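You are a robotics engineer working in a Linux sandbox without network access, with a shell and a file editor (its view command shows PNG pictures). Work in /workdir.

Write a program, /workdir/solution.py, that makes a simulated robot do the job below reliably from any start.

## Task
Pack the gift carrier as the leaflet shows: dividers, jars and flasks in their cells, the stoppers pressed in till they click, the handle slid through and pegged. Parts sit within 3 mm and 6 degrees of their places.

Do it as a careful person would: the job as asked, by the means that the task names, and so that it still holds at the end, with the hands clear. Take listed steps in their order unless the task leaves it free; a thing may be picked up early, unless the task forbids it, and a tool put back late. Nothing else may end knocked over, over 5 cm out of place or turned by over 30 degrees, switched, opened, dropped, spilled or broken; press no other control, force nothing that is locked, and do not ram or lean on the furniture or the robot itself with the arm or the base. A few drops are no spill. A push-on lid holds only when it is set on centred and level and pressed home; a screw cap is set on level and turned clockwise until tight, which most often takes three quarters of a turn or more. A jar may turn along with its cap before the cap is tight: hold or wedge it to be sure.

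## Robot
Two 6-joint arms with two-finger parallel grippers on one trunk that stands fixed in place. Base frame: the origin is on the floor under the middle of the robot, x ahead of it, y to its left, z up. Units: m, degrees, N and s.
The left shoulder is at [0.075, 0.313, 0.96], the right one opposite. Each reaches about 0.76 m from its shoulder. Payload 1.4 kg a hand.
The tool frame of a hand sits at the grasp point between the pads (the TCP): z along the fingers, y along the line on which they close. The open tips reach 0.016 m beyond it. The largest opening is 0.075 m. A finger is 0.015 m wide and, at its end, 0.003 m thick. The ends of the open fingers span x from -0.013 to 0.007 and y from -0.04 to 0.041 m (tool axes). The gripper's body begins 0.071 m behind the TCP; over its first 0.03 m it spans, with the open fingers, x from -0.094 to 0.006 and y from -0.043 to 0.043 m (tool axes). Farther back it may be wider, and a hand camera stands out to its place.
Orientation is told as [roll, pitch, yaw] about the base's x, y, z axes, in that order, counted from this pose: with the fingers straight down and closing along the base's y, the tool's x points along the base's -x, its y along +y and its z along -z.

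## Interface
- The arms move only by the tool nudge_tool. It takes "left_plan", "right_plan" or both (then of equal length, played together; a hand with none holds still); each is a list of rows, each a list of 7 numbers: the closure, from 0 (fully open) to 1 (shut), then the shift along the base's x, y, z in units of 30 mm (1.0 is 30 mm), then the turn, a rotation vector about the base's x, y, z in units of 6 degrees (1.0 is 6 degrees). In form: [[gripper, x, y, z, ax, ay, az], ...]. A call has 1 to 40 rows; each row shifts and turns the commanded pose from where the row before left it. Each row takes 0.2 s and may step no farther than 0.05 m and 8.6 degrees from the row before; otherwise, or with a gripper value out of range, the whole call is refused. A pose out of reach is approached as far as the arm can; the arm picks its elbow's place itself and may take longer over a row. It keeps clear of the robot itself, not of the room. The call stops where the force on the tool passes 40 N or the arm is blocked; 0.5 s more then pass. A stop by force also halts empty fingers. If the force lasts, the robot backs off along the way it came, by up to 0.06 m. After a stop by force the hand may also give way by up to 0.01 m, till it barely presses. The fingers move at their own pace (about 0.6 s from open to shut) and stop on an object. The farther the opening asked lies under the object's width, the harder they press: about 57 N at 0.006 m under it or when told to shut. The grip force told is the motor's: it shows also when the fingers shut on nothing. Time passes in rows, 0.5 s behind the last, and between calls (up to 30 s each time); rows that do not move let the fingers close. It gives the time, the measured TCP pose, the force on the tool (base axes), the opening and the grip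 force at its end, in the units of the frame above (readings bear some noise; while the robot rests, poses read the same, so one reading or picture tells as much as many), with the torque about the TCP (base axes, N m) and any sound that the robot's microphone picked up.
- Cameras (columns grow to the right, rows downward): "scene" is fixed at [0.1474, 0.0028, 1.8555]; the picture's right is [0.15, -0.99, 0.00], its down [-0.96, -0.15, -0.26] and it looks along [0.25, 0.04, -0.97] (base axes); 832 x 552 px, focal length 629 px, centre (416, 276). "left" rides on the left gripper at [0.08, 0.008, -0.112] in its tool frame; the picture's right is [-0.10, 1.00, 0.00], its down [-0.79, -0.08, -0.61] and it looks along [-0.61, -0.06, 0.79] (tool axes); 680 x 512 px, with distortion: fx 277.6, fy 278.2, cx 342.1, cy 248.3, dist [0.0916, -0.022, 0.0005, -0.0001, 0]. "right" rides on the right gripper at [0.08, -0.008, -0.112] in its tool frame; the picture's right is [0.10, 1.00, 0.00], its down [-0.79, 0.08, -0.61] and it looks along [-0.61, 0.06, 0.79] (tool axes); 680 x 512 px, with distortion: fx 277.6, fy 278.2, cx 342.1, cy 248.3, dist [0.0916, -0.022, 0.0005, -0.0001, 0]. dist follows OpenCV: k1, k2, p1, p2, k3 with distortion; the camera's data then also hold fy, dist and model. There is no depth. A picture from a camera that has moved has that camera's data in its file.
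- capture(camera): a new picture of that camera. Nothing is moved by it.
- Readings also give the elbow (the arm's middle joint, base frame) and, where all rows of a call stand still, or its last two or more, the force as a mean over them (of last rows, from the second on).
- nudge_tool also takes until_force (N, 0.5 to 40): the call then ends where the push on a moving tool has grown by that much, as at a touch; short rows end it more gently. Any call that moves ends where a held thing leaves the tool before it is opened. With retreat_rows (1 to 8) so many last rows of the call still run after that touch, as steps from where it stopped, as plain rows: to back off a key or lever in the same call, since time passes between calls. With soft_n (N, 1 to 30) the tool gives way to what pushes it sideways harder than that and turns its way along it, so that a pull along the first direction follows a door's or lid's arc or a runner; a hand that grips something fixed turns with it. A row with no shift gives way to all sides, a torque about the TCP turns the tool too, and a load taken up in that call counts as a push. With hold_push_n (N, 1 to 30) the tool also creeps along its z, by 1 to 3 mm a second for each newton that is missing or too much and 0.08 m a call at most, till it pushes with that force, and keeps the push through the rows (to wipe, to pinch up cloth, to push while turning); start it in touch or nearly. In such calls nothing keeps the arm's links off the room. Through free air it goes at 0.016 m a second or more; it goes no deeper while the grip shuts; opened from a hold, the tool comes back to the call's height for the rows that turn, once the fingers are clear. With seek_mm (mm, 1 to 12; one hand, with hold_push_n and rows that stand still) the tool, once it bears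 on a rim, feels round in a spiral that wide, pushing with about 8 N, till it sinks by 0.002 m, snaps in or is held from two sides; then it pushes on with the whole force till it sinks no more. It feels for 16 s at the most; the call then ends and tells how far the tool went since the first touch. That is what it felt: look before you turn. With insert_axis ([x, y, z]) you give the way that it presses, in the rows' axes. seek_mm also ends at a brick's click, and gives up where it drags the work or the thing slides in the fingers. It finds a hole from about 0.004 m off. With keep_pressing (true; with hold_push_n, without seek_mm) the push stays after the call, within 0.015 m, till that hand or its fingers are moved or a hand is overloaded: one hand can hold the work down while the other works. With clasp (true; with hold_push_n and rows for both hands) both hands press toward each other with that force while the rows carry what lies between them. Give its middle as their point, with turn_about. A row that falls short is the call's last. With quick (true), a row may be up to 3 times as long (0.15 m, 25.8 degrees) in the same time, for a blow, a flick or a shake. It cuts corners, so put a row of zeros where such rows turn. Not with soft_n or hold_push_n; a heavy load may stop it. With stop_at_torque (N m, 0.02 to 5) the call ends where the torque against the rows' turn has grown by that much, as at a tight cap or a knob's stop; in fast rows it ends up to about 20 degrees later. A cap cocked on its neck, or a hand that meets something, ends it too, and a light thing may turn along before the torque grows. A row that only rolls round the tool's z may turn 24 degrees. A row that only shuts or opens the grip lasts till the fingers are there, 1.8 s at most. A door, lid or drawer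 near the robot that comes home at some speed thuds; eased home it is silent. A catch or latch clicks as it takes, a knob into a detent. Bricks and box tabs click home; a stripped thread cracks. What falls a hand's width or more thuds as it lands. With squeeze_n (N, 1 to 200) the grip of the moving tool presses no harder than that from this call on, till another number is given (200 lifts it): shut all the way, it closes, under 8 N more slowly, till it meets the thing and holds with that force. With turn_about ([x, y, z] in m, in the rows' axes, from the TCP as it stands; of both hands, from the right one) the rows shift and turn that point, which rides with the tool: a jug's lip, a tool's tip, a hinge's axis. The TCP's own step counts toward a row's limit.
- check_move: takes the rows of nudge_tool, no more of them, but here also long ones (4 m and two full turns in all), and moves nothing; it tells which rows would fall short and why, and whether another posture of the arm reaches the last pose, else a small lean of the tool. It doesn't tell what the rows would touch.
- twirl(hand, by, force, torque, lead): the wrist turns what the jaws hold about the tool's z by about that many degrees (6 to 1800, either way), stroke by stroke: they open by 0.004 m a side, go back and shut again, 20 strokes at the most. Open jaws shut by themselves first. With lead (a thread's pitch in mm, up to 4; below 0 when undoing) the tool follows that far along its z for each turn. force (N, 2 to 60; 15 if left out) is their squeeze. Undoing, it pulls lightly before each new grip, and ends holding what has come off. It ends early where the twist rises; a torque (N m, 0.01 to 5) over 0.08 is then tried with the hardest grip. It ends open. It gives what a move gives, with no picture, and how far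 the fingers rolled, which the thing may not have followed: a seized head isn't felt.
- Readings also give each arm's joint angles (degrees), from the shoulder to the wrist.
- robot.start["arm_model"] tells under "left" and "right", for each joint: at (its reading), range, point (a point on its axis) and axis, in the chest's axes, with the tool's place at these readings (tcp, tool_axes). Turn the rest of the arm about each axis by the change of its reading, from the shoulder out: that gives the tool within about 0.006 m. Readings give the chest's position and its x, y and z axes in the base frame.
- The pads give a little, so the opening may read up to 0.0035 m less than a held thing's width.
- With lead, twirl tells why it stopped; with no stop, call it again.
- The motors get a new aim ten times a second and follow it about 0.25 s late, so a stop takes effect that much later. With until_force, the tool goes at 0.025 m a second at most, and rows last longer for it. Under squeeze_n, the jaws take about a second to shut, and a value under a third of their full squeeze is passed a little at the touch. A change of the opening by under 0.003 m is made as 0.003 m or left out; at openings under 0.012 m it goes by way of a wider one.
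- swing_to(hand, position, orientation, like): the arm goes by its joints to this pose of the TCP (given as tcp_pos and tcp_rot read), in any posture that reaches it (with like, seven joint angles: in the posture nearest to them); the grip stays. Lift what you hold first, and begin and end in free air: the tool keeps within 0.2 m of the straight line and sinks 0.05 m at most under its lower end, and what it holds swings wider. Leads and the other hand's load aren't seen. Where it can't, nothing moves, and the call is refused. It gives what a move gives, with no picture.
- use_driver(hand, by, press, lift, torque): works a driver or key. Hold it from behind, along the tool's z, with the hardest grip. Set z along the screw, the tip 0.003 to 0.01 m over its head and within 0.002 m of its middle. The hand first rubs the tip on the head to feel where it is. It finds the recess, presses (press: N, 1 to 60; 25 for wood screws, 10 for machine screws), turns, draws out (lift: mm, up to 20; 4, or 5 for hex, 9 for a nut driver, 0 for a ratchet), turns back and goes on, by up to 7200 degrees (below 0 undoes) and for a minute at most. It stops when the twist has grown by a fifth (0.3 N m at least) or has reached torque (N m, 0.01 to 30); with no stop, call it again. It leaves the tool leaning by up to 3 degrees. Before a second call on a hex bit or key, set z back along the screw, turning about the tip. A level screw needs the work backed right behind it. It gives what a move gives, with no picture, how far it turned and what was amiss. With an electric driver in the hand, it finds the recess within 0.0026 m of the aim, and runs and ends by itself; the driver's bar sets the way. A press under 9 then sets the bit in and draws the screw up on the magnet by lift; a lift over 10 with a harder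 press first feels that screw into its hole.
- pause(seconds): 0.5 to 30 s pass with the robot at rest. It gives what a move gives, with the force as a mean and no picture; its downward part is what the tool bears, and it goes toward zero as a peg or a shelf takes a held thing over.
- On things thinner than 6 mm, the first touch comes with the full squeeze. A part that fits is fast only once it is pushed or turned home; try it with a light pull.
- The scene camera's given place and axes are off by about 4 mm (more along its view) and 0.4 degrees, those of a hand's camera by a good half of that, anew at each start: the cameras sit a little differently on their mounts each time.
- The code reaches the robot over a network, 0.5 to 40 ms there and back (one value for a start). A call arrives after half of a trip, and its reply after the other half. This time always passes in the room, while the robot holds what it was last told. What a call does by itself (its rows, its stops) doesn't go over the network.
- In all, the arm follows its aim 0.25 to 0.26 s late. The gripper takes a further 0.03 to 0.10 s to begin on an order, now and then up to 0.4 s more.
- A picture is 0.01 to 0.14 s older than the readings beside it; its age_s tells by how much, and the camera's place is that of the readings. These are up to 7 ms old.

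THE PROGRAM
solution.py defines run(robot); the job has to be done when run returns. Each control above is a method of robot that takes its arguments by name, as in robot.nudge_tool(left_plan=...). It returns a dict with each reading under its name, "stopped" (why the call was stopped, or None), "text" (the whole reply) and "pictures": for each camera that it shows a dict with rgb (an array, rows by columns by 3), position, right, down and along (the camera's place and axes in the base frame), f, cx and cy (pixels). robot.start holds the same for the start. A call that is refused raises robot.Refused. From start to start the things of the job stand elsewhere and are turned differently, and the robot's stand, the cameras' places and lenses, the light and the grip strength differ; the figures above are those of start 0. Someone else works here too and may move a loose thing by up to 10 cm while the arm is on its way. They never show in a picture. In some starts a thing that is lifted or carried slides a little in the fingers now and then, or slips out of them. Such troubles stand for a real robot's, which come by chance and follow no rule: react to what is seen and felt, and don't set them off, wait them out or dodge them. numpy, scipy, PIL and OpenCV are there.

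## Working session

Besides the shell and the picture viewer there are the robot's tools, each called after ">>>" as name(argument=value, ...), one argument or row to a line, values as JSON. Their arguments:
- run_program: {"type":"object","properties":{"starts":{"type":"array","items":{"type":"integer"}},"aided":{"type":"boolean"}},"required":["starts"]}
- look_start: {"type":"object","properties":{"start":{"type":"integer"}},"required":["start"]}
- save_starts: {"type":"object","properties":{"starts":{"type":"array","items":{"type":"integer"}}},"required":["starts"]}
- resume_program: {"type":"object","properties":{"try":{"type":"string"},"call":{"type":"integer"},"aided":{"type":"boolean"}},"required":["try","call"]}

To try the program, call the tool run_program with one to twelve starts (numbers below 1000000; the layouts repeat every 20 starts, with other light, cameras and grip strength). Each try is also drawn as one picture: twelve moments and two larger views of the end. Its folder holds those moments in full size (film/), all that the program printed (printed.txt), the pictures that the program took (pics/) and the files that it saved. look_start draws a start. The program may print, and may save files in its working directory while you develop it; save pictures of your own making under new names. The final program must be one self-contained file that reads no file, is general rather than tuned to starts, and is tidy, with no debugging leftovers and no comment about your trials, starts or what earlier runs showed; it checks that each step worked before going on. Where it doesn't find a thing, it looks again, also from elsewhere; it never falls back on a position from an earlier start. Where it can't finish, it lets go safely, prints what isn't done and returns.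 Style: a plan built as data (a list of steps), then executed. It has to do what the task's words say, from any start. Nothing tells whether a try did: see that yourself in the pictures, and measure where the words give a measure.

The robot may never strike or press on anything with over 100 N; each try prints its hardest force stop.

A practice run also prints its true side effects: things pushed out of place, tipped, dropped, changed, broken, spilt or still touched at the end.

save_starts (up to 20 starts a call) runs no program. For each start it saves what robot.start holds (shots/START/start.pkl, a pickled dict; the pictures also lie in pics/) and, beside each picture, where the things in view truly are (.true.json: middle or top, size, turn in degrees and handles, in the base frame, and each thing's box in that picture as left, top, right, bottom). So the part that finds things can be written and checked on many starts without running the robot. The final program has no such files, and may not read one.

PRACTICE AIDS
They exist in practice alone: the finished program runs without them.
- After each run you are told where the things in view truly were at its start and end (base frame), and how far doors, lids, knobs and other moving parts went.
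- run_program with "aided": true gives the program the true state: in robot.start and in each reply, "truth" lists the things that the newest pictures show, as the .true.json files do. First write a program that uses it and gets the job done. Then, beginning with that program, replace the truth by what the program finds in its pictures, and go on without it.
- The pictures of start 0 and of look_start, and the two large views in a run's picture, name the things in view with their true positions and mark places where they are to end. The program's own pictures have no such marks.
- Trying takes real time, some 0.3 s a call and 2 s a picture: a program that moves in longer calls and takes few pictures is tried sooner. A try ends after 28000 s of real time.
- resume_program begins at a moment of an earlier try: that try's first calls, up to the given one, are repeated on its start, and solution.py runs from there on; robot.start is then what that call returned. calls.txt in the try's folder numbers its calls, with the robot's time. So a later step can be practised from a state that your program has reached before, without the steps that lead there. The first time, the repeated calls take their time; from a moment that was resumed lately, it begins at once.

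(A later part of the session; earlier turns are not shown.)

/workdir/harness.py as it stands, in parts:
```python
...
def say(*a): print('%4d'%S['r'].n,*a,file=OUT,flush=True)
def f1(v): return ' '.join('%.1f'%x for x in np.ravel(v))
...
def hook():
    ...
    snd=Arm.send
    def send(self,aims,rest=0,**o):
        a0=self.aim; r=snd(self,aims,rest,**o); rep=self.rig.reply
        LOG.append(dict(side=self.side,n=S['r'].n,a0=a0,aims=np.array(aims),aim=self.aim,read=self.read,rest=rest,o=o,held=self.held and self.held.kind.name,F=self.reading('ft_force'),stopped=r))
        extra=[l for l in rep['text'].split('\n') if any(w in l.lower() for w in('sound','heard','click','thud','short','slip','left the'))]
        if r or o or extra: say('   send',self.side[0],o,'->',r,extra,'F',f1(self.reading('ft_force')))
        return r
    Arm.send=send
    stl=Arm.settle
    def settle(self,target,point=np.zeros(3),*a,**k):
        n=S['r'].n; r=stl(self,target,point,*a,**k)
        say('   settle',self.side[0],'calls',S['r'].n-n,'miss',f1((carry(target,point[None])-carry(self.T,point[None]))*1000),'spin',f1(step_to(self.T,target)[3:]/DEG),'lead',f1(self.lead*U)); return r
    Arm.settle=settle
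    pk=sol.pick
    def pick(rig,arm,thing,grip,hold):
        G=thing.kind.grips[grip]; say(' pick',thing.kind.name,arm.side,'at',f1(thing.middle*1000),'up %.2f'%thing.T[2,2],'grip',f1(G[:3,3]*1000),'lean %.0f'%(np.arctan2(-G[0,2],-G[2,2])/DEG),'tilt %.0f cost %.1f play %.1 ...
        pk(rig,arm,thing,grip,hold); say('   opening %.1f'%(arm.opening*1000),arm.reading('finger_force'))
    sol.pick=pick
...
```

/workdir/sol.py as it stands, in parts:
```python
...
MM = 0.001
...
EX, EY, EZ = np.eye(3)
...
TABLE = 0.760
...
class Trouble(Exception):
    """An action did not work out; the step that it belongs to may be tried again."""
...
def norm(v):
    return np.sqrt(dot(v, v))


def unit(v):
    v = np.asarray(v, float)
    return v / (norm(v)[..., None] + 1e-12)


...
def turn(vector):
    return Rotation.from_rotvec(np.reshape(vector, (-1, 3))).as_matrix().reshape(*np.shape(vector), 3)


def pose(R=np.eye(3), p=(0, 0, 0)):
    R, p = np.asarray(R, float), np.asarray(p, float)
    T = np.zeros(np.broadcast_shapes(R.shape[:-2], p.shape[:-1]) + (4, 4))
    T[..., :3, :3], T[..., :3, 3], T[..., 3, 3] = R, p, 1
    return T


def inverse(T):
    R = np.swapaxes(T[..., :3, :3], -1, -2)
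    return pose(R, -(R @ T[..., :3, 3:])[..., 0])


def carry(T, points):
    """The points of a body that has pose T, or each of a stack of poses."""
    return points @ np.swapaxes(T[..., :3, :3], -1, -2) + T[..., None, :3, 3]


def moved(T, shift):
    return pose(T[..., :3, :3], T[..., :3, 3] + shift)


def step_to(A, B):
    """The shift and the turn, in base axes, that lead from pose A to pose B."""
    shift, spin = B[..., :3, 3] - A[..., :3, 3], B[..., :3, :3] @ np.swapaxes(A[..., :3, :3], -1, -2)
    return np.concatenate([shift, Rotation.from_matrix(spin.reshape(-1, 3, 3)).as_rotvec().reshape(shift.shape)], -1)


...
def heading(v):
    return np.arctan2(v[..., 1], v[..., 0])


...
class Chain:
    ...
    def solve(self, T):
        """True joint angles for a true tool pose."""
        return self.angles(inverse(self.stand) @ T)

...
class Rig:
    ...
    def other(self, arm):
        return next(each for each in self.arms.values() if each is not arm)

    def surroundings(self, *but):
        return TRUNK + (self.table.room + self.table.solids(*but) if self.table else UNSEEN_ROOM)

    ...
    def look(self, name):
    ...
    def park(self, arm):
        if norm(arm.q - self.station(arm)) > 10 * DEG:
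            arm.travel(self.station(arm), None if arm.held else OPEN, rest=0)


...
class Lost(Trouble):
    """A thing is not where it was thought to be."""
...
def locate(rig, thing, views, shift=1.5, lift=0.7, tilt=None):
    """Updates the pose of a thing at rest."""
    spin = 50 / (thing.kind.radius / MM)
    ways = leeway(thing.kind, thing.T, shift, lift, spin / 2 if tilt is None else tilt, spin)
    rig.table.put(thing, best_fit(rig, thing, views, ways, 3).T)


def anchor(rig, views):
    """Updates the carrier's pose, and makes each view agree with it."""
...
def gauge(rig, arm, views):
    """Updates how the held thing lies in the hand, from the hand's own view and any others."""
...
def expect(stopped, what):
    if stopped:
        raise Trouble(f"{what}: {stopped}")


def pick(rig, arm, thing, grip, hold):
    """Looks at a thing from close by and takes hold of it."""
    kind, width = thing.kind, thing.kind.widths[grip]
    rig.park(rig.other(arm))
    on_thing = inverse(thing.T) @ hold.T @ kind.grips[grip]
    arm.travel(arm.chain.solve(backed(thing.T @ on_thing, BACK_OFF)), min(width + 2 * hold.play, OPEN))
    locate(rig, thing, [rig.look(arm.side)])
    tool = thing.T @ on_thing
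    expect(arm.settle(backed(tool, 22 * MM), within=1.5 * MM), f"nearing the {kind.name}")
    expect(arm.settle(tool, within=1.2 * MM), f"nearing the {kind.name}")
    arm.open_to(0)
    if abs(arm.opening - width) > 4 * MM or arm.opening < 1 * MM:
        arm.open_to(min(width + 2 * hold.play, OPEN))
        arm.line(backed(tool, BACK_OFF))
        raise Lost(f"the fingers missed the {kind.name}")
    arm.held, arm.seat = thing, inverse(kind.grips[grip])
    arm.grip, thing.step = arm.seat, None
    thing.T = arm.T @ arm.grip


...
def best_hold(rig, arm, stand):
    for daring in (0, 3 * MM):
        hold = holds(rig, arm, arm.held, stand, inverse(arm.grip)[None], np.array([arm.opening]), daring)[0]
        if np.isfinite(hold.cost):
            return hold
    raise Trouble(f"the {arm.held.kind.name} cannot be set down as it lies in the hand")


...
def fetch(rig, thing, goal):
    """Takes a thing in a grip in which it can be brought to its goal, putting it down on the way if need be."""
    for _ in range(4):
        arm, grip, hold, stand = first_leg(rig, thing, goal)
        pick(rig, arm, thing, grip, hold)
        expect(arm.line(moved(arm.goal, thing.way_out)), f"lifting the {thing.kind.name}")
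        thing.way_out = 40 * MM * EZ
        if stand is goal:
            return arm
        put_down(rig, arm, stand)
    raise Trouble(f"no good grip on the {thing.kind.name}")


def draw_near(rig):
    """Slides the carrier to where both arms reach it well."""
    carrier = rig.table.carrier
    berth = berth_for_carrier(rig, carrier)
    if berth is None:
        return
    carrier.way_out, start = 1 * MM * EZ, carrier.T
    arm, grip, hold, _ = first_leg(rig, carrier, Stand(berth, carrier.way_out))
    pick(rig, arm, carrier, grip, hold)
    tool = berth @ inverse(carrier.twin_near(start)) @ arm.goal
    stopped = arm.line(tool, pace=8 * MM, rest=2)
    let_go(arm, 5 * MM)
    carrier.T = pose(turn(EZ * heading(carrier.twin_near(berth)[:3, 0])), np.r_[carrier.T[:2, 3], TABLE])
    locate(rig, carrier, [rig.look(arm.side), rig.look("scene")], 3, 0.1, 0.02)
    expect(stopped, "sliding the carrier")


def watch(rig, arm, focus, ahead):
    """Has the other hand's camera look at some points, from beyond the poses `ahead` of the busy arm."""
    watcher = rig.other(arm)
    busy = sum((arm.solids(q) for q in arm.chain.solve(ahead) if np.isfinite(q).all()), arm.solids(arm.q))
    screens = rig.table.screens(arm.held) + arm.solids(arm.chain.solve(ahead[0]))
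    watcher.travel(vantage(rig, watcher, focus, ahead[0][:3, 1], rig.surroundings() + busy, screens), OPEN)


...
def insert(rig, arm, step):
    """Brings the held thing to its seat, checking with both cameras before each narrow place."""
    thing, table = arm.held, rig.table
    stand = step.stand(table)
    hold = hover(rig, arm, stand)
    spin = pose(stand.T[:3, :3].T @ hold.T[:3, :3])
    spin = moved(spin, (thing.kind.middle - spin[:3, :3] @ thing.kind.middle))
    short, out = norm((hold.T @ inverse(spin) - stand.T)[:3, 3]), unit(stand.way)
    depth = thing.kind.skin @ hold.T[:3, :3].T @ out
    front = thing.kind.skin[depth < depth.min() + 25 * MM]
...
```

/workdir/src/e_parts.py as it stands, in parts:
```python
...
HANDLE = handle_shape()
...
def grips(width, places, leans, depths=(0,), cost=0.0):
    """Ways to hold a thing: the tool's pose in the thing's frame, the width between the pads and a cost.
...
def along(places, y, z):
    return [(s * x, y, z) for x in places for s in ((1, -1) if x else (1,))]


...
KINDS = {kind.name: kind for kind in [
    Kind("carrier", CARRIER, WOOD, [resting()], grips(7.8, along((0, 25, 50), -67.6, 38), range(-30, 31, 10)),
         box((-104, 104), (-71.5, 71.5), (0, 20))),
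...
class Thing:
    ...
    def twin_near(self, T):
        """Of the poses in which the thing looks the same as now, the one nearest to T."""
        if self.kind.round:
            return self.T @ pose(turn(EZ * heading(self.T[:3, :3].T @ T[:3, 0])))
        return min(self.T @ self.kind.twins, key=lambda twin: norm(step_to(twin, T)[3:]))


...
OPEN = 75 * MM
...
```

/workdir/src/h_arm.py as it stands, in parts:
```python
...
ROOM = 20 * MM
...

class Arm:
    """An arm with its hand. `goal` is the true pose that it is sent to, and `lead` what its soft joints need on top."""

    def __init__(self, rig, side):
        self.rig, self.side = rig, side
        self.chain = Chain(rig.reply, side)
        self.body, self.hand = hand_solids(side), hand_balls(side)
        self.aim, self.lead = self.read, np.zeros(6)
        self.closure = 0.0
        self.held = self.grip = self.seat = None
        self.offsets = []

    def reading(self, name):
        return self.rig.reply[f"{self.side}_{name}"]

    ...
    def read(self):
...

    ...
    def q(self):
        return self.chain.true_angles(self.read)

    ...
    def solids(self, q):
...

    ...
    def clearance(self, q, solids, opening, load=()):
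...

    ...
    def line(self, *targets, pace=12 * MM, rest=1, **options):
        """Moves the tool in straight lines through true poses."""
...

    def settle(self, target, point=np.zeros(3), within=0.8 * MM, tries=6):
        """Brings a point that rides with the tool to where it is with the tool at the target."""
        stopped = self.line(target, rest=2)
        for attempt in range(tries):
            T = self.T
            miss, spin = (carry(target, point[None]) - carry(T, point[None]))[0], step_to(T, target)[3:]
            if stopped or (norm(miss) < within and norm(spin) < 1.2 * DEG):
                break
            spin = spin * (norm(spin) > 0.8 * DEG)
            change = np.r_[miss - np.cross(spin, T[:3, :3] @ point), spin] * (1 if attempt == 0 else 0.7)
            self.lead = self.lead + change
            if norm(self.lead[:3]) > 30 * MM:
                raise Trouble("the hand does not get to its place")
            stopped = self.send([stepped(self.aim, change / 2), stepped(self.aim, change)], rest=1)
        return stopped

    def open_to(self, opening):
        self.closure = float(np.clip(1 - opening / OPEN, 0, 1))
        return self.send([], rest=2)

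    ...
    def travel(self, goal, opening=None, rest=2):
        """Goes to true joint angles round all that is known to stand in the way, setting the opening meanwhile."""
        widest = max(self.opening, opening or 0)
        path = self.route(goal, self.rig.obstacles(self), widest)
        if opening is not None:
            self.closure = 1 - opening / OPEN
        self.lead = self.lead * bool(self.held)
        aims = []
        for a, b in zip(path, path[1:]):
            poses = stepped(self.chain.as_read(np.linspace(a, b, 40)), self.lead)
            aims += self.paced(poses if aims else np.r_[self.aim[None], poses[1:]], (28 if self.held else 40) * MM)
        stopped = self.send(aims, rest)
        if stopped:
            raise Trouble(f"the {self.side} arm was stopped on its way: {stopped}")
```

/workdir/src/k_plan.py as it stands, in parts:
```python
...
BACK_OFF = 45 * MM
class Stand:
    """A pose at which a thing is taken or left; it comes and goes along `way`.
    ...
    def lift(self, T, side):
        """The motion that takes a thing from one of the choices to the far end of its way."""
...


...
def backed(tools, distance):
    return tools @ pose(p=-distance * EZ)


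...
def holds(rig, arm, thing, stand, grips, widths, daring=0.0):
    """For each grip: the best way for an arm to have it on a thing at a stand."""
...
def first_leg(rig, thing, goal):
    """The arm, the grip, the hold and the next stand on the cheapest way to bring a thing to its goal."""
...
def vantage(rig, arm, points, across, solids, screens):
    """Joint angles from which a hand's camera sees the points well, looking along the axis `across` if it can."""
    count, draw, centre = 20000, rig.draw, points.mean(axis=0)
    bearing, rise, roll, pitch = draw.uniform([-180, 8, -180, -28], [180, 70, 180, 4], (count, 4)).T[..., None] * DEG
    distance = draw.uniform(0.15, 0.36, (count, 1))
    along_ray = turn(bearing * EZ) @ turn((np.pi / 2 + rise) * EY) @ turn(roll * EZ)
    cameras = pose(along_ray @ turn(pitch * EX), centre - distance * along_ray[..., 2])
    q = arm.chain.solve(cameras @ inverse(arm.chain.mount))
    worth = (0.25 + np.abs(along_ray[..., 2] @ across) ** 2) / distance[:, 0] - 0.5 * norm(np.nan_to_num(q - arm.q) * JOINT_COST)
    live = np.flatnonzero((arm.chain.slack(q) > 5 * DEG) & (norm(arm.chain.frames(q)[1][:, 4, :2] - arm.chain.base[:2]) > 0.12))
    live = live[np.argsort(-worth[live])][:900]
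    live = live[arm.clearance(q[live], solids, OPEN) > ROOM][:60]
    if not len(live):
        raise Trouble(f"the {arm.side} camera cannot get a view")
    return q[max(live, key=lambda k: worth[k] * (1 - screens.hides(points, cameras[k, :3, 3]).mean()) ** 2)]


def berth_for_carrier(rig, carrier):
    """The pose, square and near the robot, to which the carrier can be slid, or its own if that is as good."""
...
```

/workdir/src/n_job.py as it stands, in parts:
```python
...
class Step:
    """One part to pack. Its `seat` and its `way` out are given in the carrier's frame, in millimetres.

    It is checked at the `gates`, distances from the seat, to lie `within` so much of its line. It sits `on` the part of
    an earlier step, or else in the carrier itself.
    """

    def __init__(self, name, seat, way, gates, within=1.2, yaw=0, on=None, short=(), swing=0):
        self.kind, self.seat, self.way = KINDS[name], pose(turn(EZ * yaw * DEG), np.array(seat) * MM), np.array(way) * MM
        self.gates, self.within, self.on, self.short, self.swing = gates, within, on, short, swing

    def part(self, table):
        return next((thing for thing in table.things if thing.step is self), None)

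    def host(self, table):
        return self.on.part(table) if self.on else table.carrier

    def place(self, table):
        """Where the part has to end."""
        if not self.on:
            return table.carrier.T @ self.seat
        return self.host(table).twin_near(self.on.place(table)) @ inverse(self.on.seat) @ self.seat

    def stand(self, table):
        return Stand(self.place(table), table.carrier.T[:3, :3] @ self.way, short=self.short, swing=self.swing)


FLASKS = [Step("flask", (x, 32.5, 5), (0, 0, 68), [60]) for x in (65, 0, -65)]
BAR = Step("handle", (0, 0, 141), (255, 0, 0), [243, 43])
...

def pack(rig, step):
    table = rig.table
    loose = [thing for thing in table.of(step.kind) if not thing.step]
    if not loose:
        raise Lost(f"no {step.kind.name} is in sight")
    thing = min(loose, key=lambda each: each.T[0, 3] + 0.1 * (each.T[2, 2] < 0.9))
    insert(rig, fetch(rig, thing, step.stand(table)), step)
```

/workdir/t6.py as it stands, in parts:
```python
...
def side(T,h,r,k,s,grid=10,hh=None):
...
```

```bash
cd /workdir; python - <<'E'
import re
p='src/h_arm.py'; s=open(p).read()
a=s.index('    def settle(self'); b=s.index('    def open_to(self')
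s=s[:a]+'''    def creep(self, goals, point=np.zeros(3), guided=False):
        """Takes a point that rides with the tool along a row of poses, a call for each, making up for the joints' friction.

        Where the point is `guided` by what it touches, only a large miss is made up for, and none along the way.
        """
        for goal in goals:
            way = unit((goal - self.goal)[:3, 3])
            stopped = self.line(goal, pace=8 * MM, rest=0)
            if stopped:
                raise Trouble(f"the {self.side} arm was stopped: {stopped}")
            T = self.T
            miss, spin = (carry(goal, point[None]) - carry(T, point[None]))[0], 0.3 * step_to(T, goal)[3:]
            if guided:
                if miss @ way > 5 * MM:
                    raise Blocked(f"the {self.side} hand is held up")
                miss, spin = miss - way * (miss @ way), 0 * spin
                miss = unit(miss) * max(norm(miss) - 1 * MM, 0)
            self.lead = self.lead + np.r_[0.7 * miss - np.cross(spin, T[:3, :3] @ point), spin]
            if norm(self.lead[:3]) > 15 * MM:
                raise Blocked(f"the {self.side} hand does not get to its place")

    def relax(self):
        """Stops pressing on whatever the hand touches."""
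        self.lead = np.zeros(6)
        return self.line(self.T, rest=0)

'''+s[b:]
s=s.replace('''class Arm:
''','''class Blocked(Trouble):
    """Something holds a hand back."""


class Arm:
''')
s=s.replace('''        self.offsets = []
''','''        self.offsets = []
        self.refuge = None
''')
s=s.replace('''        self.lead = self.lead * bool(self.held)
''','''        self.lead, self.refuge = np.zeros(6), None
''')
open(p,'w').write(s)

p='src/k_plan.py'; s=open(p).read()
a=s.index('    live = live[np.argsort(-worth[live])][:900]'); b=s.index('    if not len(live):\n        raise Trouble(f"the {arm.side} camera')
s=s[:a]+'''    batches = np.array_split(live[np.argsort(-worth[live])], len(live) // 300 + 1)
    live = list(itertools.islice((k for batch in batches for k in batch[arm.clearance(q[batch], solids, OPEN) > 1.4 * ROOM]), 80))
'''+s[b:]
s=s.replace("distance = draw.uniform(0.15, 0.36, (count, 1))","distance = draw.uniform(0.16, 0.42, (count, 1))")
open(p,'w').write(s)

p='src/e_parts.py'; s=open(p).read()
s=s.replace("grips(7.8, along((0, 25, 50), -67.6, 38), range(-30, 31, 10))","grips(7.8, along((0, 65), -67.6, 46), range(-20, 21, 10))")
open(p,'w').write(s)
E
cat > src/m_skill.py <<'E'
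# ---------------------------------------------------------------- handling things

def expect(stopped, what):
    if stopped:
        raise Trouble(f"{what}: {stopped}")


def strides(start, end, longest):
    """Distances from start down to end, in strides that grow shorter towards the end."""
    marks, stride = [end], 4 * MM
    while marks[-1] + 1.3 * stride < start:
        marks.append(marks[-1] + stride)
        stride = min(stride + (len(marks) > 3) * 3 * MM, longest)
    return marks[::-1]


def pick(rig, arm, thing, grip, hold):
    """Looks at a thing from close by and takes hold of it."""
    kind, width = thing.kind, thing.kind.widths[grip]
    rig.park(rig.other(arm))
    on_thing = inverse(thing.T) @ hold.T @ kind.grips[grip]
    arm.travel(arm.chain.solve(backed(thing.T @ on_thing, BACK_OFF)), min(width + 2 * hold.play, OPEN))
    locate(rig, thing, [rig.look(arm.side)])
    arm.refuge = arm.T
    arm.creep([backed(thing.T @ on_thing, distance * MM) for distance in (34, 25, 17, 10, 4, 0)])
    arm.open_to(0)
    if abs(arm.opening - width) > 4 * MM or arm.opening < 1 * MM:
        arm.open_to(min(width + 2 * hold.play, OPEN))
        raise Lost(f"the fingers missed the {kind.name}")
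    arm.held, arm.seat = thing, inverse(kind.grips[grip])
    arm.grip, thing.step = arm.seat, None
    thing.T = arm.T @ arm.grip


def let_go(arm, play):
    arm.held = arm.refuge = None
    arm.open_to(min(arm.opening + 2 * play + 1 * MM, OPEN))
    arm.line(backed(arm.goal, BACK_OFF), rest=2)


def best_hold(rig, arm, stand):
    for daring in (0, 3 * MM):
        hold = holds(rig, arm, arm.held, stand, inverse(arm.grip)[None], np.array([arm.opening]), daring)[0]
        if np.isfinite(hold.cost):
            return hold
    raise Trouble(f"the {arm.held.kind.name} cannot be set down as it lies in the hand")


def hover(rig, arm, stand):
    hold = best_hold(rig, arm, stand)
    arm.travel(arm.chain.solve(stand.lift(hold.T, arm.side) @ hold.T @ inverse(arm.grip)))
    arm.refuge = arm.T
    return hold


def put_down(rig, arm, stand):
    thing = arm.held
    hold = hover(rig, arm, stand)
    gauge(rig, arm, [rig.look(arm.side)])
    tool, middle = hold.T @ inverse(arm.grip), carry(arm.grip, thing.kind.middle[None])[0]
    arm.creep([moved(tool, height * MM * EZ) for height in (24, 15, 8, 3)], middle)
    arm.creep([moved(tool, -1.5 * MM * EZ)], middle, guided=True)
    let_go(arm, hold.play)
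    thing.T = hold.T
    locate(rig, thing, [rig.look(arm.side)])


def fetch(rig, thing, goal):
    """Takes a thing in a grip in which it can be brought to its goal, putting it down on the way if need be."""
    for _ in range(4):
        arm, grip, hold, stand = first_leg(rig, thing, goal)
        pick(rig, arm, thing, grip, hold)
        expect(arm.line(moved(arm.goal, thing.way_out)), f"lifting the {thing.kind.name}")
        thing.way_out = 40 * MM * EZ
        if stand is goal:
            return arm
        put_down(rig, arm, stand)
    raise Trouble(f"no good grip on the {thing.kind.name}")


def draw_near(rig):
    """Slides the carrier to where both arms reach it well."""
    carrier = rig.table.carrier
    berth = berth_for_carrier(rig, carrier)
    if berth is None:
        return
    carrier.way_out, start = 1 * MM * EZ, carrier.T
    arm, grip, hold, _ = first_leg(rig, carrier, Stand(berth, carrier.way_out))
    pick(rig, arm, carrier, grip, hold)
    tool = berth @ inverse(carrier.twin_near(start)) @ arm.goal
    stopped = arm.line(tool, pace=8 * MM, rest=2)
    let_go(arm, 5 * MM)
    carrier.T = pose(turn(EZ * heading(carrier.twin_near(berth)[:3, 0])), np.r_[carrier.T[:2, 3], TABLE])
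    locate(rig, carrier, [rig.look(arm.side), rig.look("scene")], 3, 0.1, 0.02)
    expect(stopped, "sliding the carrier")


def watch(rig, arm, focus, ahead):
    """Has the other hand's camera look at some points, from beyond the poses `ahead` of the busy arm."""
    watcher = rig.other(arm)
    busy = sum((arm.solids(q) for q in arm.chain.solve(ahead) if np.isfinite(q).all()), arm.solids(arm.q))
    screens = rig.table.screens(arm.held) + arm.solids(arm.chain.solve(ahead[0]))
    watcher.travel(vantage(rig, watcher, focus, ahead[0][:3, 1], rig.surroundings() + busy, screens), OPEN)


def both_views(rig, arm):
    views = [rig.look(arm.side), rig.look(rig.other(arm).side)]
    anchor(rig, views)
    return views


def insert(rig, arm, step):
    """Brings the held thing to its seat, checking with both cameras before each narrow place."""
    thing, table = arm.held, rig.table
    stand = step.stand(table)
    hold = hover(rig, arm, stand)
    spin = pose(stand.T[:3, :3].T @ hold.T[:3, :3])
    spin = moved(spin, (thing.kind.middle - spin[:3, :3] @ thing.kind.middle))
    short, out = norm((hold.T @ inverse(spin) - stand.T)[:3, 3]), unit(stand.way)
    depth = thing.kind.skin @ hold.T[:3, :3].T @ out
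    front = thing.kind.skin[depth < depth.min() + 25 * MM]
    tip = thing.kind.skin[depth < depth.min() + 1 * MM].mean(axis=0)

    def tool(distance):
        return moved(step.place(table) @ spin, out * distance) @ inverse(arm.grip)

    def check():
        """Takes stock with both cameras; tells how far the tip is off its line."""
        views = both_views(rig, arm)
        if step.on:
            locate(rig, step.host(table), views, 0.7, 0.3, 0.2)
        gauge(rig, arm, views)
        return norm(np.cross((carry(thing.T, tip[None]) - carry(step.place(table) @ spin, tip[None]))[0], out))

    def advance(start, end, guided=False):
        arm.creep([tool(distance) for distance in strides(start, end, 14 * MM)], carry(arm.grip, tip[None])[0], guided)

    def station(gate):
        ahead = np.array([tool(gate), tool((gate + short) / 2), tool(short), backed(tool(short), BACK_OFF)])
        watch(rig, arm, carry(ahead[0] @ arm.grip, front), ahead)

    at = norm(stand.way)
    for narrow in step.narrows:
        first, gate = narrow is step.narrows[0], narrow + 7 * MM
        if first or step.kind.shape is HANDLE:
            station(gate)
        if first:
            check()
            arm.creep([tool(at)])
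        for _ in range(4):
            advance(at, gate, not first)
            if check() < step.within:
                break
            at = gate + 16 * MM
            arm.line(tool(at))
        else:
            raise Trouble(f"the {thing.kind.name} does not line up")
        advance(gate, narrow - 1 * MM)
        at = narrow - 1 * MM
    if at > short:
        advance(at, short - 1 * MM, True)
    let_go(arm, hold.play)
    thing.T, thing.step = step.place(table) @ spin, step
    locate(rig, thing, both_views(rig, arm), 1.5, 3, 1)
    rig.park(rig.other(arm))


E
python - <<'E'
p='/workdir/src/n_job.py'; s=open(p).read()
s=s.replace('''    It is checked at the `gates`, distances from the seat, to lie `within` so much of its line. It sits `on` the part of
    an earlier step, or else in the carrier itself.''','''    Before the `narrows`, which lie at these distances from the seat, it has to be `within` so much of its line.
    It sits `on` the part of an earlier step, or else in the carrier itself.''')
s=s.replace("def __init__(self, name, seat, way, gates, within=1.2,","def __init__(self, name, seat, way, narrows, within=2.0,")
s=s.replace("self.gates, self.within, self.on, self.short, self.swing = gates, within, on, short, swing","self.narrows, self.within = [each * MM for each in narrows], within * MM\n        self.on, self.short, self.swing = on, short, swing")
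a=s.index('FLASKS = '); b=s.index('def pack(')
s=s[:a]+'''FLASKS = [Step("flask", (x, 32.5, 5.5), (0, 0, 80), [56, 0]) for x in (65, 0, -65)]
BAR = Step("handle", (0, 0, 141), (262, 0, 0), [238, 38])
PLAN = [
    Step("long divider", (0, 0, 5.5), (0, 0, 68), [44], short=(15, 28), swing=22),
    *[Step("short divider", (x, 0, 5.5), (0, 0, 80), [56], yaw=90, short=(12,)) for x in (-32.5, 32.5)],
    *FLASKS,
    *[Step("stopper", (flask.seat[0, 3] / MM, 32.5, 107.5), (0, 0, 37), [13], 1.5, on=flask, short=(5,)) for flask in FLASKS],
    *[Step(name, (x, -32.5, 5.5), (0, 0, 80), [56, 0]) for name, x in (("ajvar jar", -65), ("plum butter jar", 0), ("apricot jar", 65))],
    BAR,
    *[Step("peg", (x, 0, 135), (0, 0, 48), [24], 1.5, on=BAR, short=(7, 13)) for x in (-116, 116)]]


'''+s[b:]
open(p,'w').write(s)
p='/workdir/harness.py'; s=open(p).read()
a=s.index('    stl=Arm.settle'); b=s.index('    pk=sol.pick')
s=s[:a]+'''    crp=Arm.creep
    def creep(self,goals,point=np.zeros(3),guided=False):
        ms=[]
        try:
            for g in goals:
                w=unit((g-self.goal)[:3,3])
                try: crp(self,[g],point,guided)
                finally: m=(carry(g,point[None])-carry(self.T,point[None]))[0]*1000; ms.append('%.1f/%.0f'%(norm(np.cross(m,w)),m@w))
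        finally: say('   creep',self.side[0],'G'*guided,' '.join(ms),'lead',f1(self.lead[:3]*1000),'F',f1(self.reading('ft_force')))
    Arm.creep=creep
'''+s[b:]
open(p,'w').write(s)
E
./build.sh; cat t25.py; echo '{"until":6}' > cfg.json
```

```text
from dev import *
import sys
def P(x,y,z,yaw=0): return pose(turn(EZ*yaw*DEG),np.array([x,y,z])*MM)
STEPS=[('long divider',P(0,0,5),(0,0,56),(15,28))]+[('short divider',P(x,0,5,90),(0,0,68),(12,)) for x in(-32.5,32.5)]+[('flask',P(x,32.5,5),(0,0,68),()) for x in(65,0,-65)]+[('stopper',P(x,32.5,107),(0,0,25),(5,)) for x in(65,0,-65)]
STEPS+=[(k,P(x,-32.5,5),(0,0,68),()) for k,x in(('apricot jar',65),('plum butter jar',0),('ajvar jar',-65))]+[('handle',P(0,0,141),(250,0,0),())]+[('peg',P(x,0,134.3),(0,0,36),(7,13)) for x in(-116,116)]
def load(n):
    rig=pickle.load(open(f'data/tab{n}.pkl','rb')); tb=rig.table; tb.edge=tb.room.poses[0,0,3]-tb.room.halves[0,0]
    tb.things=[Thing(KINDS[t.kind.name],t.T) for t in tb.things]
    for a in rig.arms.values(): a.hand=hand_balls(a.side)
    return rig,tb
def tilt(T): return angle_between(T[:3,2],-EZ)/DEG
if __name__=='__main__':
  for n in map(int,sys.argv[1:]):
    rig,tb=load(n); car=tb.of(KINDS['carrier'])[0]; t0=time.time(); B=berth_for_carrier(rig,car); out=[]
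    if B is not None: car.T=B
    for name,seat,way,short in STEPS:
        goal=Stand(car.T@seat,car.T[:3,:3]@np.array(way)*MM,short=short,swing=22*("long" in name))
        th=min((t for t in tb.of(KINDS[name]) if t.step is None),key=lambda t:norm(t.T[:3,3]-car.T[:3,3])); s=name[:2]; worst=0
        try:
            for k in range(4):
                a,g,h,st=first_leg(rig,th,goal); G=th.kind.grips[g]; h2=min((holds(rig,a,th,st,G[None],th.kind.widths[g:g+1],d)[0] for d in(0,.003)),key=lambda h:h.cost)
                s+=('>' if k else '')+a.side[0].upper()+'%.0f(%.0f)/%.0f(%.0f)'%(tilt(h.T@G),h.cost,tilt(h2.T@G),h2.cost); th.T=st.T; worst=max(worst,h.cost,h2.cost,9*k)
                if st is goal: break
        except Trouble: s+='!!!'; worst=9
        th.T=goal.T; th.step=1
        if worst>2.5: out.append(s)
    print(n,'%.0fs'%(time.time()-t0),*out,flush=True)
```

>>> run_program(
  starts=[16,18,8,3],
  aided=true,
)

```text
start 16: the program ran to its end; ended at 166 s after 76 calls; force stops 0; side effects: gc long is still touched; picture: runs/014_start16/film.png
truly, at the start (base frame, m): gift carrier middle [0.437, 0.033, 0.846], turned -102.0 degrees; long card divider middle [0.547, -0.256, 0.798], turned -94.0 degrees; carrier handle middle [0.397, -0.246, 0.787], turned -94.0 degrees; small ajvar jar middle [0.418, 0.282, 0.818], turned -90.0 degrees; brandy flask middle [0.518, 0.458, 0.827], turned -90.0 degrees; small plum butter jar middle [0.437, 0.49, 0.818], turned -55.0 degrees; brandy flask middle [0.518, 0.37, 0.827], turned -90.0 degrees; small apricot jar middle [0.399, 0.379, 0.818], turned -177.0 degrees; brandy flask middle [0.518, 0.282, 0.827], turned -90.0 degrees; short card divider middle [0.497, -0.253, 0.798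], turned -94.0 degrees; handle peg middle [0.358, -0.338, 0.777], turned -35.0 degrees; short card divider middle [0.449, -0.25, 0.798], turned -94.0 degrees; handle peg middle [0.419, -0.331, 0.777], turned -2.0 degrees; flask stopper middle [0.299, 0.451, 0.783], turned 55.0 degrees; flask stopper middle [0.333, 0.37, 0.784], turned -90.0 degrees; flask stopper middle [0.333, 0.282, 0.784], turned -90.0 degrees
truly, at the end (base frame, m): gift carrier middle [0.369, 0.033, 0.846], turned -90.0 degrees; long card divider middle [0.547, -0.255, 0.832], turned -93.0 degrees; carrier handle middle [0.397, -0.246, 0.787], turned -94.0 degrees; small ajvar jar middle [0.418, 0.282, 0.818], turned -90.0 degrees; brandy flask middle [0.518, 0.458, 0.827], turned -90.0 degrees; small plum butter jar middle [0.437, 0.49, 0.818], turned -55.0 degrees; brandy flask middle [0.518, 0.37, 0.827], turned -90.0 degrees; small apricot jar middle [0.399, 0.379, 0.818], turned -177.0 degrees; brandy flask middle [0.518, 0.282, 0.827], turned -90.0 degrees; short card divider middle [0.497, -0.253, 0.798], turned -94.0 degrees; handle peg middle [0.357, -0.338, 0.777], turned -34.0 degrees; short card divider middle [0.449, -0.25, 0.798], turned -94.0 degrees; handle peg middle [0.421, -0.331, 0.777], turned -1.0 degrees; flask stopper middle [0.299, 0.451, 0.783], turned 55.0 degrees; flask stopper middle [0.333, 0.37, 0.784], turned -90.0 degrees; flask stopper middle [0.333, 0.282, 0.784], turned -90.0 degrees
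done -2 call 51 t 102 real 127 
done -1 call 65 t 148 real 158 
FAILED 0 Trouble('no free way for the right arm')

start 18: the program ran to its end; ended at 323 s after 196 calls; force stops 0; side effects: gc flask2 is still touched; picture: runs/014_start18/film.png
truly, at the start (base frame, m): gift carrier middle [0.434, 0.046, 0.846], turned -88.0 degrees; long card divider middle [0.543, -0.221, 0.798], turned -91.0 degrees; carrier handle middle [0.393, -0.217, 0.787], turned -91.0 degrees; small ajvar jar middle [0.442, 0.289, 0.818], turned -73.0 degrees; brandy flask middle [0.525, 0.49, 0.827], turned -96.0 degrees; small plum butter jar middle [0.405, 0.483, 0.818], turned 160.0 degrees; brandy flask middle [0.524, 0.364, 0.827], turned -93.0 degrees; small apricot jar middle [0.424, 0.369, 0.818], turned -93.0 degrees; brandy flask middle [0.52, 0.276, 0.827], turned -93.0 degrees; short card divider middle [0.493, -0.22, 0.798], turned -91.0 degrees; handle peg middle [0.312, -0.283, 0.792], turned -154.0 degrees; short card divider middle [0.445, -0.219, 0.798], turned -91.0 degrees; handle peg middle [0.452, -0.334, 0.777], turned -51.0 degrees; flask stopper middle [0.341, 0.248, 0.783], turned -176.0 degrees; flask stopper middle [0.339, 0.373, 0.784], turned -93.0 degrees; flask stopper middle [0.337, 0.507, 0.783], turned 43.0 degrees
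truly, at the end (base frame, m): gift carrier middle [0.375, 0.06, 0.846], turned -89.0 degrees; long card divider middle [0.376, 0.06, 0.794], turned -89.0 degrees; carrier handle middle [0.393, -0.217, 0.787], turned -91.0 degrees; small ajvar jar middle [0.442, 0.289, 0.818], turned -73.0 degrees; brandy flask middle [0.525, 0.49, 0.827], turned -96.0 degrees; small plum butter jar middle [0.405, 0.483, 0.818], turned 160.0 degrees; brandy flask middle [0.524, 0.364, 0.827], turned -93.0 degrees; small apricot jar middle [0.424, 0.369, 0.818], turned -93.0 degrees; brandy flask middle [0.41, -0.006, 0.855], turned 154.0 degrees; short card divider middle [0.376, 0.028, 0.794], turned -180.0 degrees; handle peg middle [0.312, -0.282, 0.792], turned -154.0 degrees; short card divider middle [0.375, 0.093, 0.794], turned -179.0 degrees; flask stopper middle [0.341, 0.248, 0.783], turned -176.0 degrees; flask stopper middle [0.337, 0.507, 0.783], turned 43.0 degrees; divider board middle [0.433, -0.218, 0.778], turned -91.0 degrees; gift carrier leaflet middle [0.726, 0.091, 0.893], turned -89.0 degrees
done -2 call 51 t 100 real 138 
done -1 call 65 t 147 real 169 
done 0 call 99 t 196 real 218 mine -0.5 -0.2 0.2 | true -1.0 1.0 0.5 tilt 0
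done 1 call 134 t 240 real 266 mine 0.1 0.5 0.1 | true -0.5 1.6 0.5 tilt 0
done 2 call 169 t 283 real 307 mine -1.1 -1.1 0.9 | true -0.5 0.4 0.5 tilt 0
FAILED 3 Blocked('the left hand is held up')

start 8: the program ran to its end; ended at 313 s after 180 calls; force stops 0; side effects: gc flask0 is still touched; picture: runs/014_start8/film.png
truly, at the start (base frame, m): gift carrier middle [0.465, 0.037, 0.846], turned -116.0 degrees; long card divider middle [0.603, -0.276, 0.798], turned -95.0 degrees; carrier handle middle [0.453, -0.263, 0.787], turned -95.0 degrees; small ajvar jar middle [0.474, 0.244, 0.818], turned 162.0 degrees; brandy flask middle [0.552, 0.408, 0.827], turned 159.0 degrees; small plum butter jar middle [0.468, 0.408, 0.818], turned -90.0 degrees; brandy flask middle [0.568, 0.32, 0.827], turned -90.0 degrees; small apricot jar middle [0.468, 0.32, 0.818], turned -90.0 degrees; brandy flask middle [0.568, 0.232, 0.827], turned -90.0 degrees; short card divider middle [0.553, -0.272, 0.798], turned -95.0 degrees; handle peg middle [0.377, -0.348, 0.777], turned -15.0 degrees; short card divider middle [0.505, -0.267, 0.798], turned -95.0 degrees; handle peg middle [0.551, -0.367, 0.777], turned -146.0 degrees; flask stopper middle [0.34, 0.26, 0.773], turned 114.0 degrees; flask stopper middle [0.381, 0.463, 0.773], turned 140.0 degrees; flask stopper middle [0.349, 0.362, 0.783], turned -114.0 degrees
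truly, at the end (base frame, m): gift carrier middle [0.405, 0.027, 0.846], turned -91.0 degrees; long card divider middle [0.405, 0.027, 0.794], turned -91.0 degrees; carrier handle middle [0.455, -0.263, 0.787], turned -95.0 degrees; small ajvar jar middle [0.474, 0.244, 0.818], turned 162.0 degrees; brandy flask middle [0.549, 0.409, 0.858], turned 159.0 degrees; small plum butter jar middle [0.468, 0.408, 0.818], turned -90.0 degrees; brandy flask middle [0.568, 0.32, 0.827], turned -90.0 degrees; small apricot jar middle [0.468, 0.32, 0.818], turned -90.0 degrees; brandy flask middle [0.568, 0.232, 0.827], turned -90.0 degrees; short card divider middle [0.405, -0.006, 0.794], turned 179.0 degrees; handle peg middle [0.376, -0.347, 0.777], turned -15.0 degrees; short card divider middle [0.406, 0.06, 0.794], turned 179.0 degrees; handle peg middle [0.551, -0.368, 0.777], turned -146.0 degrees; flask stopper middle [0.34, 0.26, 0.773], turned 114.0 degrees; flask stopper middle [0.381, 0.463, 0.773], turned 140.0 degrees; flask stopper middle [0.349, 0.362, 0.783], turned -114.0 degrees
done -2 call 51 t 101 real 135 
done -1 call 65 t 149 real 164 
done 0 call 99 t 207 real 222 mine 0.2 -0.3 2.5 | true 1.0 0.0 0.5 tilt 0
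done 1 call 134 t 250 real 266 mine -0.5 0.1 0.4 | true -0.5 0.4 0.5 tilt 0
done 2 call 169 t 295 real 304 mine 0.2 -0.9 0.8 | true 0.5 0.6 0.5 tilt 0
FAILED 3 Trouble('no free way for the left arm')

start 3: the program ran to its end; ended at 309 s after 181 calls; force stops 0; side effects: gc flask1 is still touched; picture: runs/014_start3/film.png
truly, at the start (base frame, m): gift carrier middle [0.345, 0.007, 0.846], turned -72.0 degrees; long card divider middle [0.494, -0.303, 0.798], turned -95.0 degrees; carrier handle middle [0.323, -0.315, 0.787], turned 85.0 degrees; small ajvar jar middle [0.398, 0.225, 0.818], turned -179.0 degrees; brandy flask middle [0.531, 0.479, 0.822], turned 93.0 degrees; small plum butter jar middle [0.368, 0.408, 0.818], turned -90.0 degrees; brandy flask middle [0.443, 0.375, 0.827], turned -16.0 degrees; small apricot jar middle [0.368, 0.32, 0.818], turned -90.0 degrees; brandy flask middle [0.468, 0.232, 0.827], turned -90.0 degrees; short card divider middle [0.444, -0.299, 0.798], turned -95.0 degrees; handle peg middle [0.45, -0.408, 0.777], turned -111.0 degrees; short card divider middle [0.396, -0.294, 0.798], turned -95.0 degrees; handle peg middle [0.391, -0.392, 0.777], turned -51.0 degrees; flask stopper middle [0.307, 0.406, 0.784], turned 166.0 degrees; flask stopper middle [0.25, 0.327, 0.783], turned -143.0 degrees; flask stopper middle [0.239, 0.206, 0.773], turned 99.0 degrees
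truly, at the end (base frame, m): gift carrier middle [0.357, 0.002, 0.846], turned -88.0 degrees; long card divider middle [0.358, 0.003, 0.794], turned -88.0 degrees; carrier handle middle [0.324, -0.315, 0.787], turned 85.0 degrees; small ajvar jar middle [0.398, 0.225, 0.818], turned -179.0 degrees; brandy flask middle [0.531, 0.479, 0.822], turned 94.0 degrees; small plum butter jar middle [0.368, 0.408, 0.818], turned -90.0 degrees; brandy flask middle [0.439, 0.374, 0.861], turned -16.0 degrees; small apricot jar middle [0.368, 0.32, 0.818], turned -90.0 degrees; brandy flask middle [0.468, 0.232, 0.827], turned -90.0 degrees; short card divider middle [0.359, -0.03, 0.794], turned -178.0 degrees; handle peg middle [0.451, -0.406, 0.777], turned -111.0 degrees; short card divider middle [0.356, 0.035, 0.794], turned -178.0 degrees; handle peg middle [0.39, -0.39, 0.777], turned -51.0 degrees; flask stopper middle [0.307, 0.406, 0.784], turned 166.0 degrees; flask stopper middle [0.25, 0.327, 0.783], turned -143.0 degrees; flask stopper middle [0.239, 0.206, 0.773], turned 99.0 degrees
done -2 call 51 t 102 real 137 
done -1 call 65 t 149 real 164 
done 0 call 100 t 200 real 215 mine 1.2 0.3 0.5 | true 0.0 0.0 0.5 tilt 0
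done 1 call 135 t 247 real 262 mine -0.6 -1.3 1.1 | true -0.5 0.2 0.5 tilt 0
done 2 call 170 t 292 real 305 mine -0.7 -0.4 1.2 | true -0.4 0.9 0.5 tilt 1
FAILED 3 Trouble('no free way for the left arm')
```

```bash
cd /workdir; cat fake.py; sed -n '/STEP -1/,/done 0/p;/STEP 3/,/Traceback/p' runs/014_start18/dev.txt | cut -c1-200; for n in 16 8 3; do grep pick runs/014_start$n/dev.txt | tail -1; done
```

```text
"""development only: a robot that follows its rows exactly"""
from dev import *
class Fake:
    Refused=RuntimeError
    def __init__(s,n):
        s.start=pickle.load(open(f'/workdir/shots/{n}/start.pkl','rb')); s.r={k:v for k,v in s.start.items()}; s.r['stopped']=None; s.n=0
        s.T={h:pose(rpy(*s.r[h+'_tcp_rot']),s.r[h+'_tcp_pos']) for h in SIDES}; s.ch={h:Chain(s.start,h) for h in SIDES}
    def nudge_tool(s,**k):
        s.r=dict(s.r); s.n+=1
        for h in SIDES:
            rows=k.get(h+'_plan')
            if not rows: continue
            assert 1<=len(rows)<=40
            for r in rows:
                d=np.array(r[1:])*np.repeat([.03,6*DEG],3); assert norm(d[:3])<.05 and norm(d[3:])<8.6*DEG and 0<=r[0]<=1,r
                s.T[h]=stepped(s.T[h],d); c=s.ch[h]
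                if c.slack(c.angles(s.T[h])+c.errors[:6])<-1*DEG: print('FAKE: out of range',c.angles(s.T[h])/DEG)
            s.r['time']+=.2*len(rows)+.5
            s.r[h+'_tcp_pos']=s.T[h][:3,3].tolist(); s.r[h+'_tcp_rot']=Rotation.from_matrix(s.T[h][:3,:3]@DOWN.T).as_euler('xyz',degrees=True).tolist(); s.r[h+'_opening']=OPEN*(1-r[0])
        return s.r
    def capture(s,camera):
        p=dict(s.start['pictures'][camera])
        if camera in s.T:
            C=s.T[camera]@s.ch[camera].given_mount; p.update(position=C[:3,3],right=C[:3,0],down=C[:3,1],along=C[:3,2])
        return dict(pictures={camera:p})
if __name__=='__main__':
    f=Fake(0); rig=Rig(f); t=time.time(); V=rig.tour(); print(time.time()-t,f.n,f.r['time'])
  51 STEP -1 
  51  pick carrier left at 498.5 40.7 846.2 up 1.00 grip -64.5 -67.6 46.0 lean -0 tilt 0 cost 0.2 play 7.5
  53    fit carrier l 0.76 n387 d 1.6 2.3 0.2 0.2 -0.1 0.2
  59    creep l  2.1/3 1.4/1 0.9/-0 0.3/0 0.6/1 0.5/-0 lead 1.1 1.4 -2.7 F 0.0 1.1 2.3
  60    opening 7.8 51.4
  65    fit carrier ls 0.78 n698 d -1.3 -1.9 1.0 0.0 -0.0 0.5
  65 done -1 call 65 t 147 real 169 
  65 STEP 0 long divider
  65  pick long divider right at 536.5 -219.6 797.9 up 1.00 grip -49.9 0.0 50.0 lean -7 tilt 7 cost 0.7 play 7.5
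  68    fit long divider r 0.78 n217 d 0.3 0.2 -0.1 -0.0 -0.2 0.0
  74    creep r  1.5/3 1.0/2 1.5/-1 1.0/0 0.9/0 0.4/0 lead 0.0 1.7 -3.2 F -0.3 0.1 1.6
  75    opening 2.1 51.3
  80    fit carrier rl 0.71 n843 d -0.4 -0.2 -0.1 0.0 0.0 0.1
  80    fit long divider rl 0.80 n233 d -0.7 -0.7 -5.3 -4.1 1.7 0.1
  81    creep r  1.7/1 lead 0.8 0.4 1.1 F 5.0 6.3 0.0
  85    creep r  1.3/1 1.0/2 1.0/1 0.6/1 lead 0.5 1.9 -2.8 F -0.3 -0.4 2.1
  87    fit carrier rl 0.74 n824 d -0.4 0.5 0.0 0.0 0.0 0.1
  87    fit long divider rl 0.81 n184 d 0.8 -0.0 -0.5 -0.1 0.6 -0.4
  89    creep r  0.9/-4 0.7/1 lead 2.3 1.7 0.2 F -0.4 0.2 -1.0
  94    creep r G 0.2/4 0.4/3 0.3/3 0.2/3 0.4/4 lead 2.3 1.7 0.2 F -0.7 -0.7 1.9
  98    fit carrier rl 0.76 n859 d 0.8 -0.2 -0.0 0.0 -0.0 -0.0
  98    fit long divider rl 0.70 n197 d -0.2 0.5 0.2 0.0 0.6 0.3
  99 done 0 call 99 t 196 real 218 mine -0.5 -0.2 0.2 | true -1.0 1.0 0.5 tilt 0
 169 STEP 3 flask
 169  pick flask left at 515.5 278.5 827.0 up 1.00 grip 0.4 0.0 100.3 lean -35 tilt 35 cost 0.4 play 7.5
 172    fit flask l 0.69 n139 d -0.6 0.2 0.7 0.2 0.1 -0.0
 178    creep l  3.5/1 0.9/1 1.6/0 0.6/-0 0.2/0 0.3/0 lead 3.6 1.4 0.3 F -4.9 0.7 0.2
 179    opening 23.9 50.8
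 184    fit carrier lr 0.57 n516 d -1.2 -1.0 -0.1 0.0 0.0 0.4
 184    fit flask lr 0.57 n270 d 0.2 -0.3 -0.3 0.6 -0.3 -0.0
 185    creep l  5.0/-0 lead 0.0 -2.9 2.1 F 1.2 -1.2 -1.4
 189    creep l  2.5/3 0.4/1 1.6/-4 1.0/0 lead 0.4 -5.6 3.3 F 2.7 -1.1 -0.4
 191    fit carrier lr 0.58 n526 d -0.2 0.4 -0.2 0.0 0.0 -0.2
 191    fit flask lr 0.57 n297 d 0.0 0.1 0.1 0.1 -0.0 -0.0
 193    creep l  3.8/-3 0.6/1 lead 2.2 -5.7 5.1 F -1.9 0.0 -4.1
 196    creep l G 0.9/2 2.1/4 1.8/5 lead 1.6 -5.3 5.1 F -0.1 -0.7 -0.8
 196 Traceback (most recent call last):
  65  pick long divider right at 546.9 -256.8 797.9 up 1.00 grip -49.9 0.0 50.0 lean -7 tilt 7 cost 0.9 play 7.5
 169  pick flask left at 549.7 414.3 827.2 up 1.00 grip 0.4 0.0 100.3 lean -42 tilt 42 cost 0.5 play 7.5
 170  pick flask left at 444.6 375.6 827.6 up 1.00 grip 0.4 0.0 100.3 lean -35 tilt 35 cost 0.4 play 7.5
```

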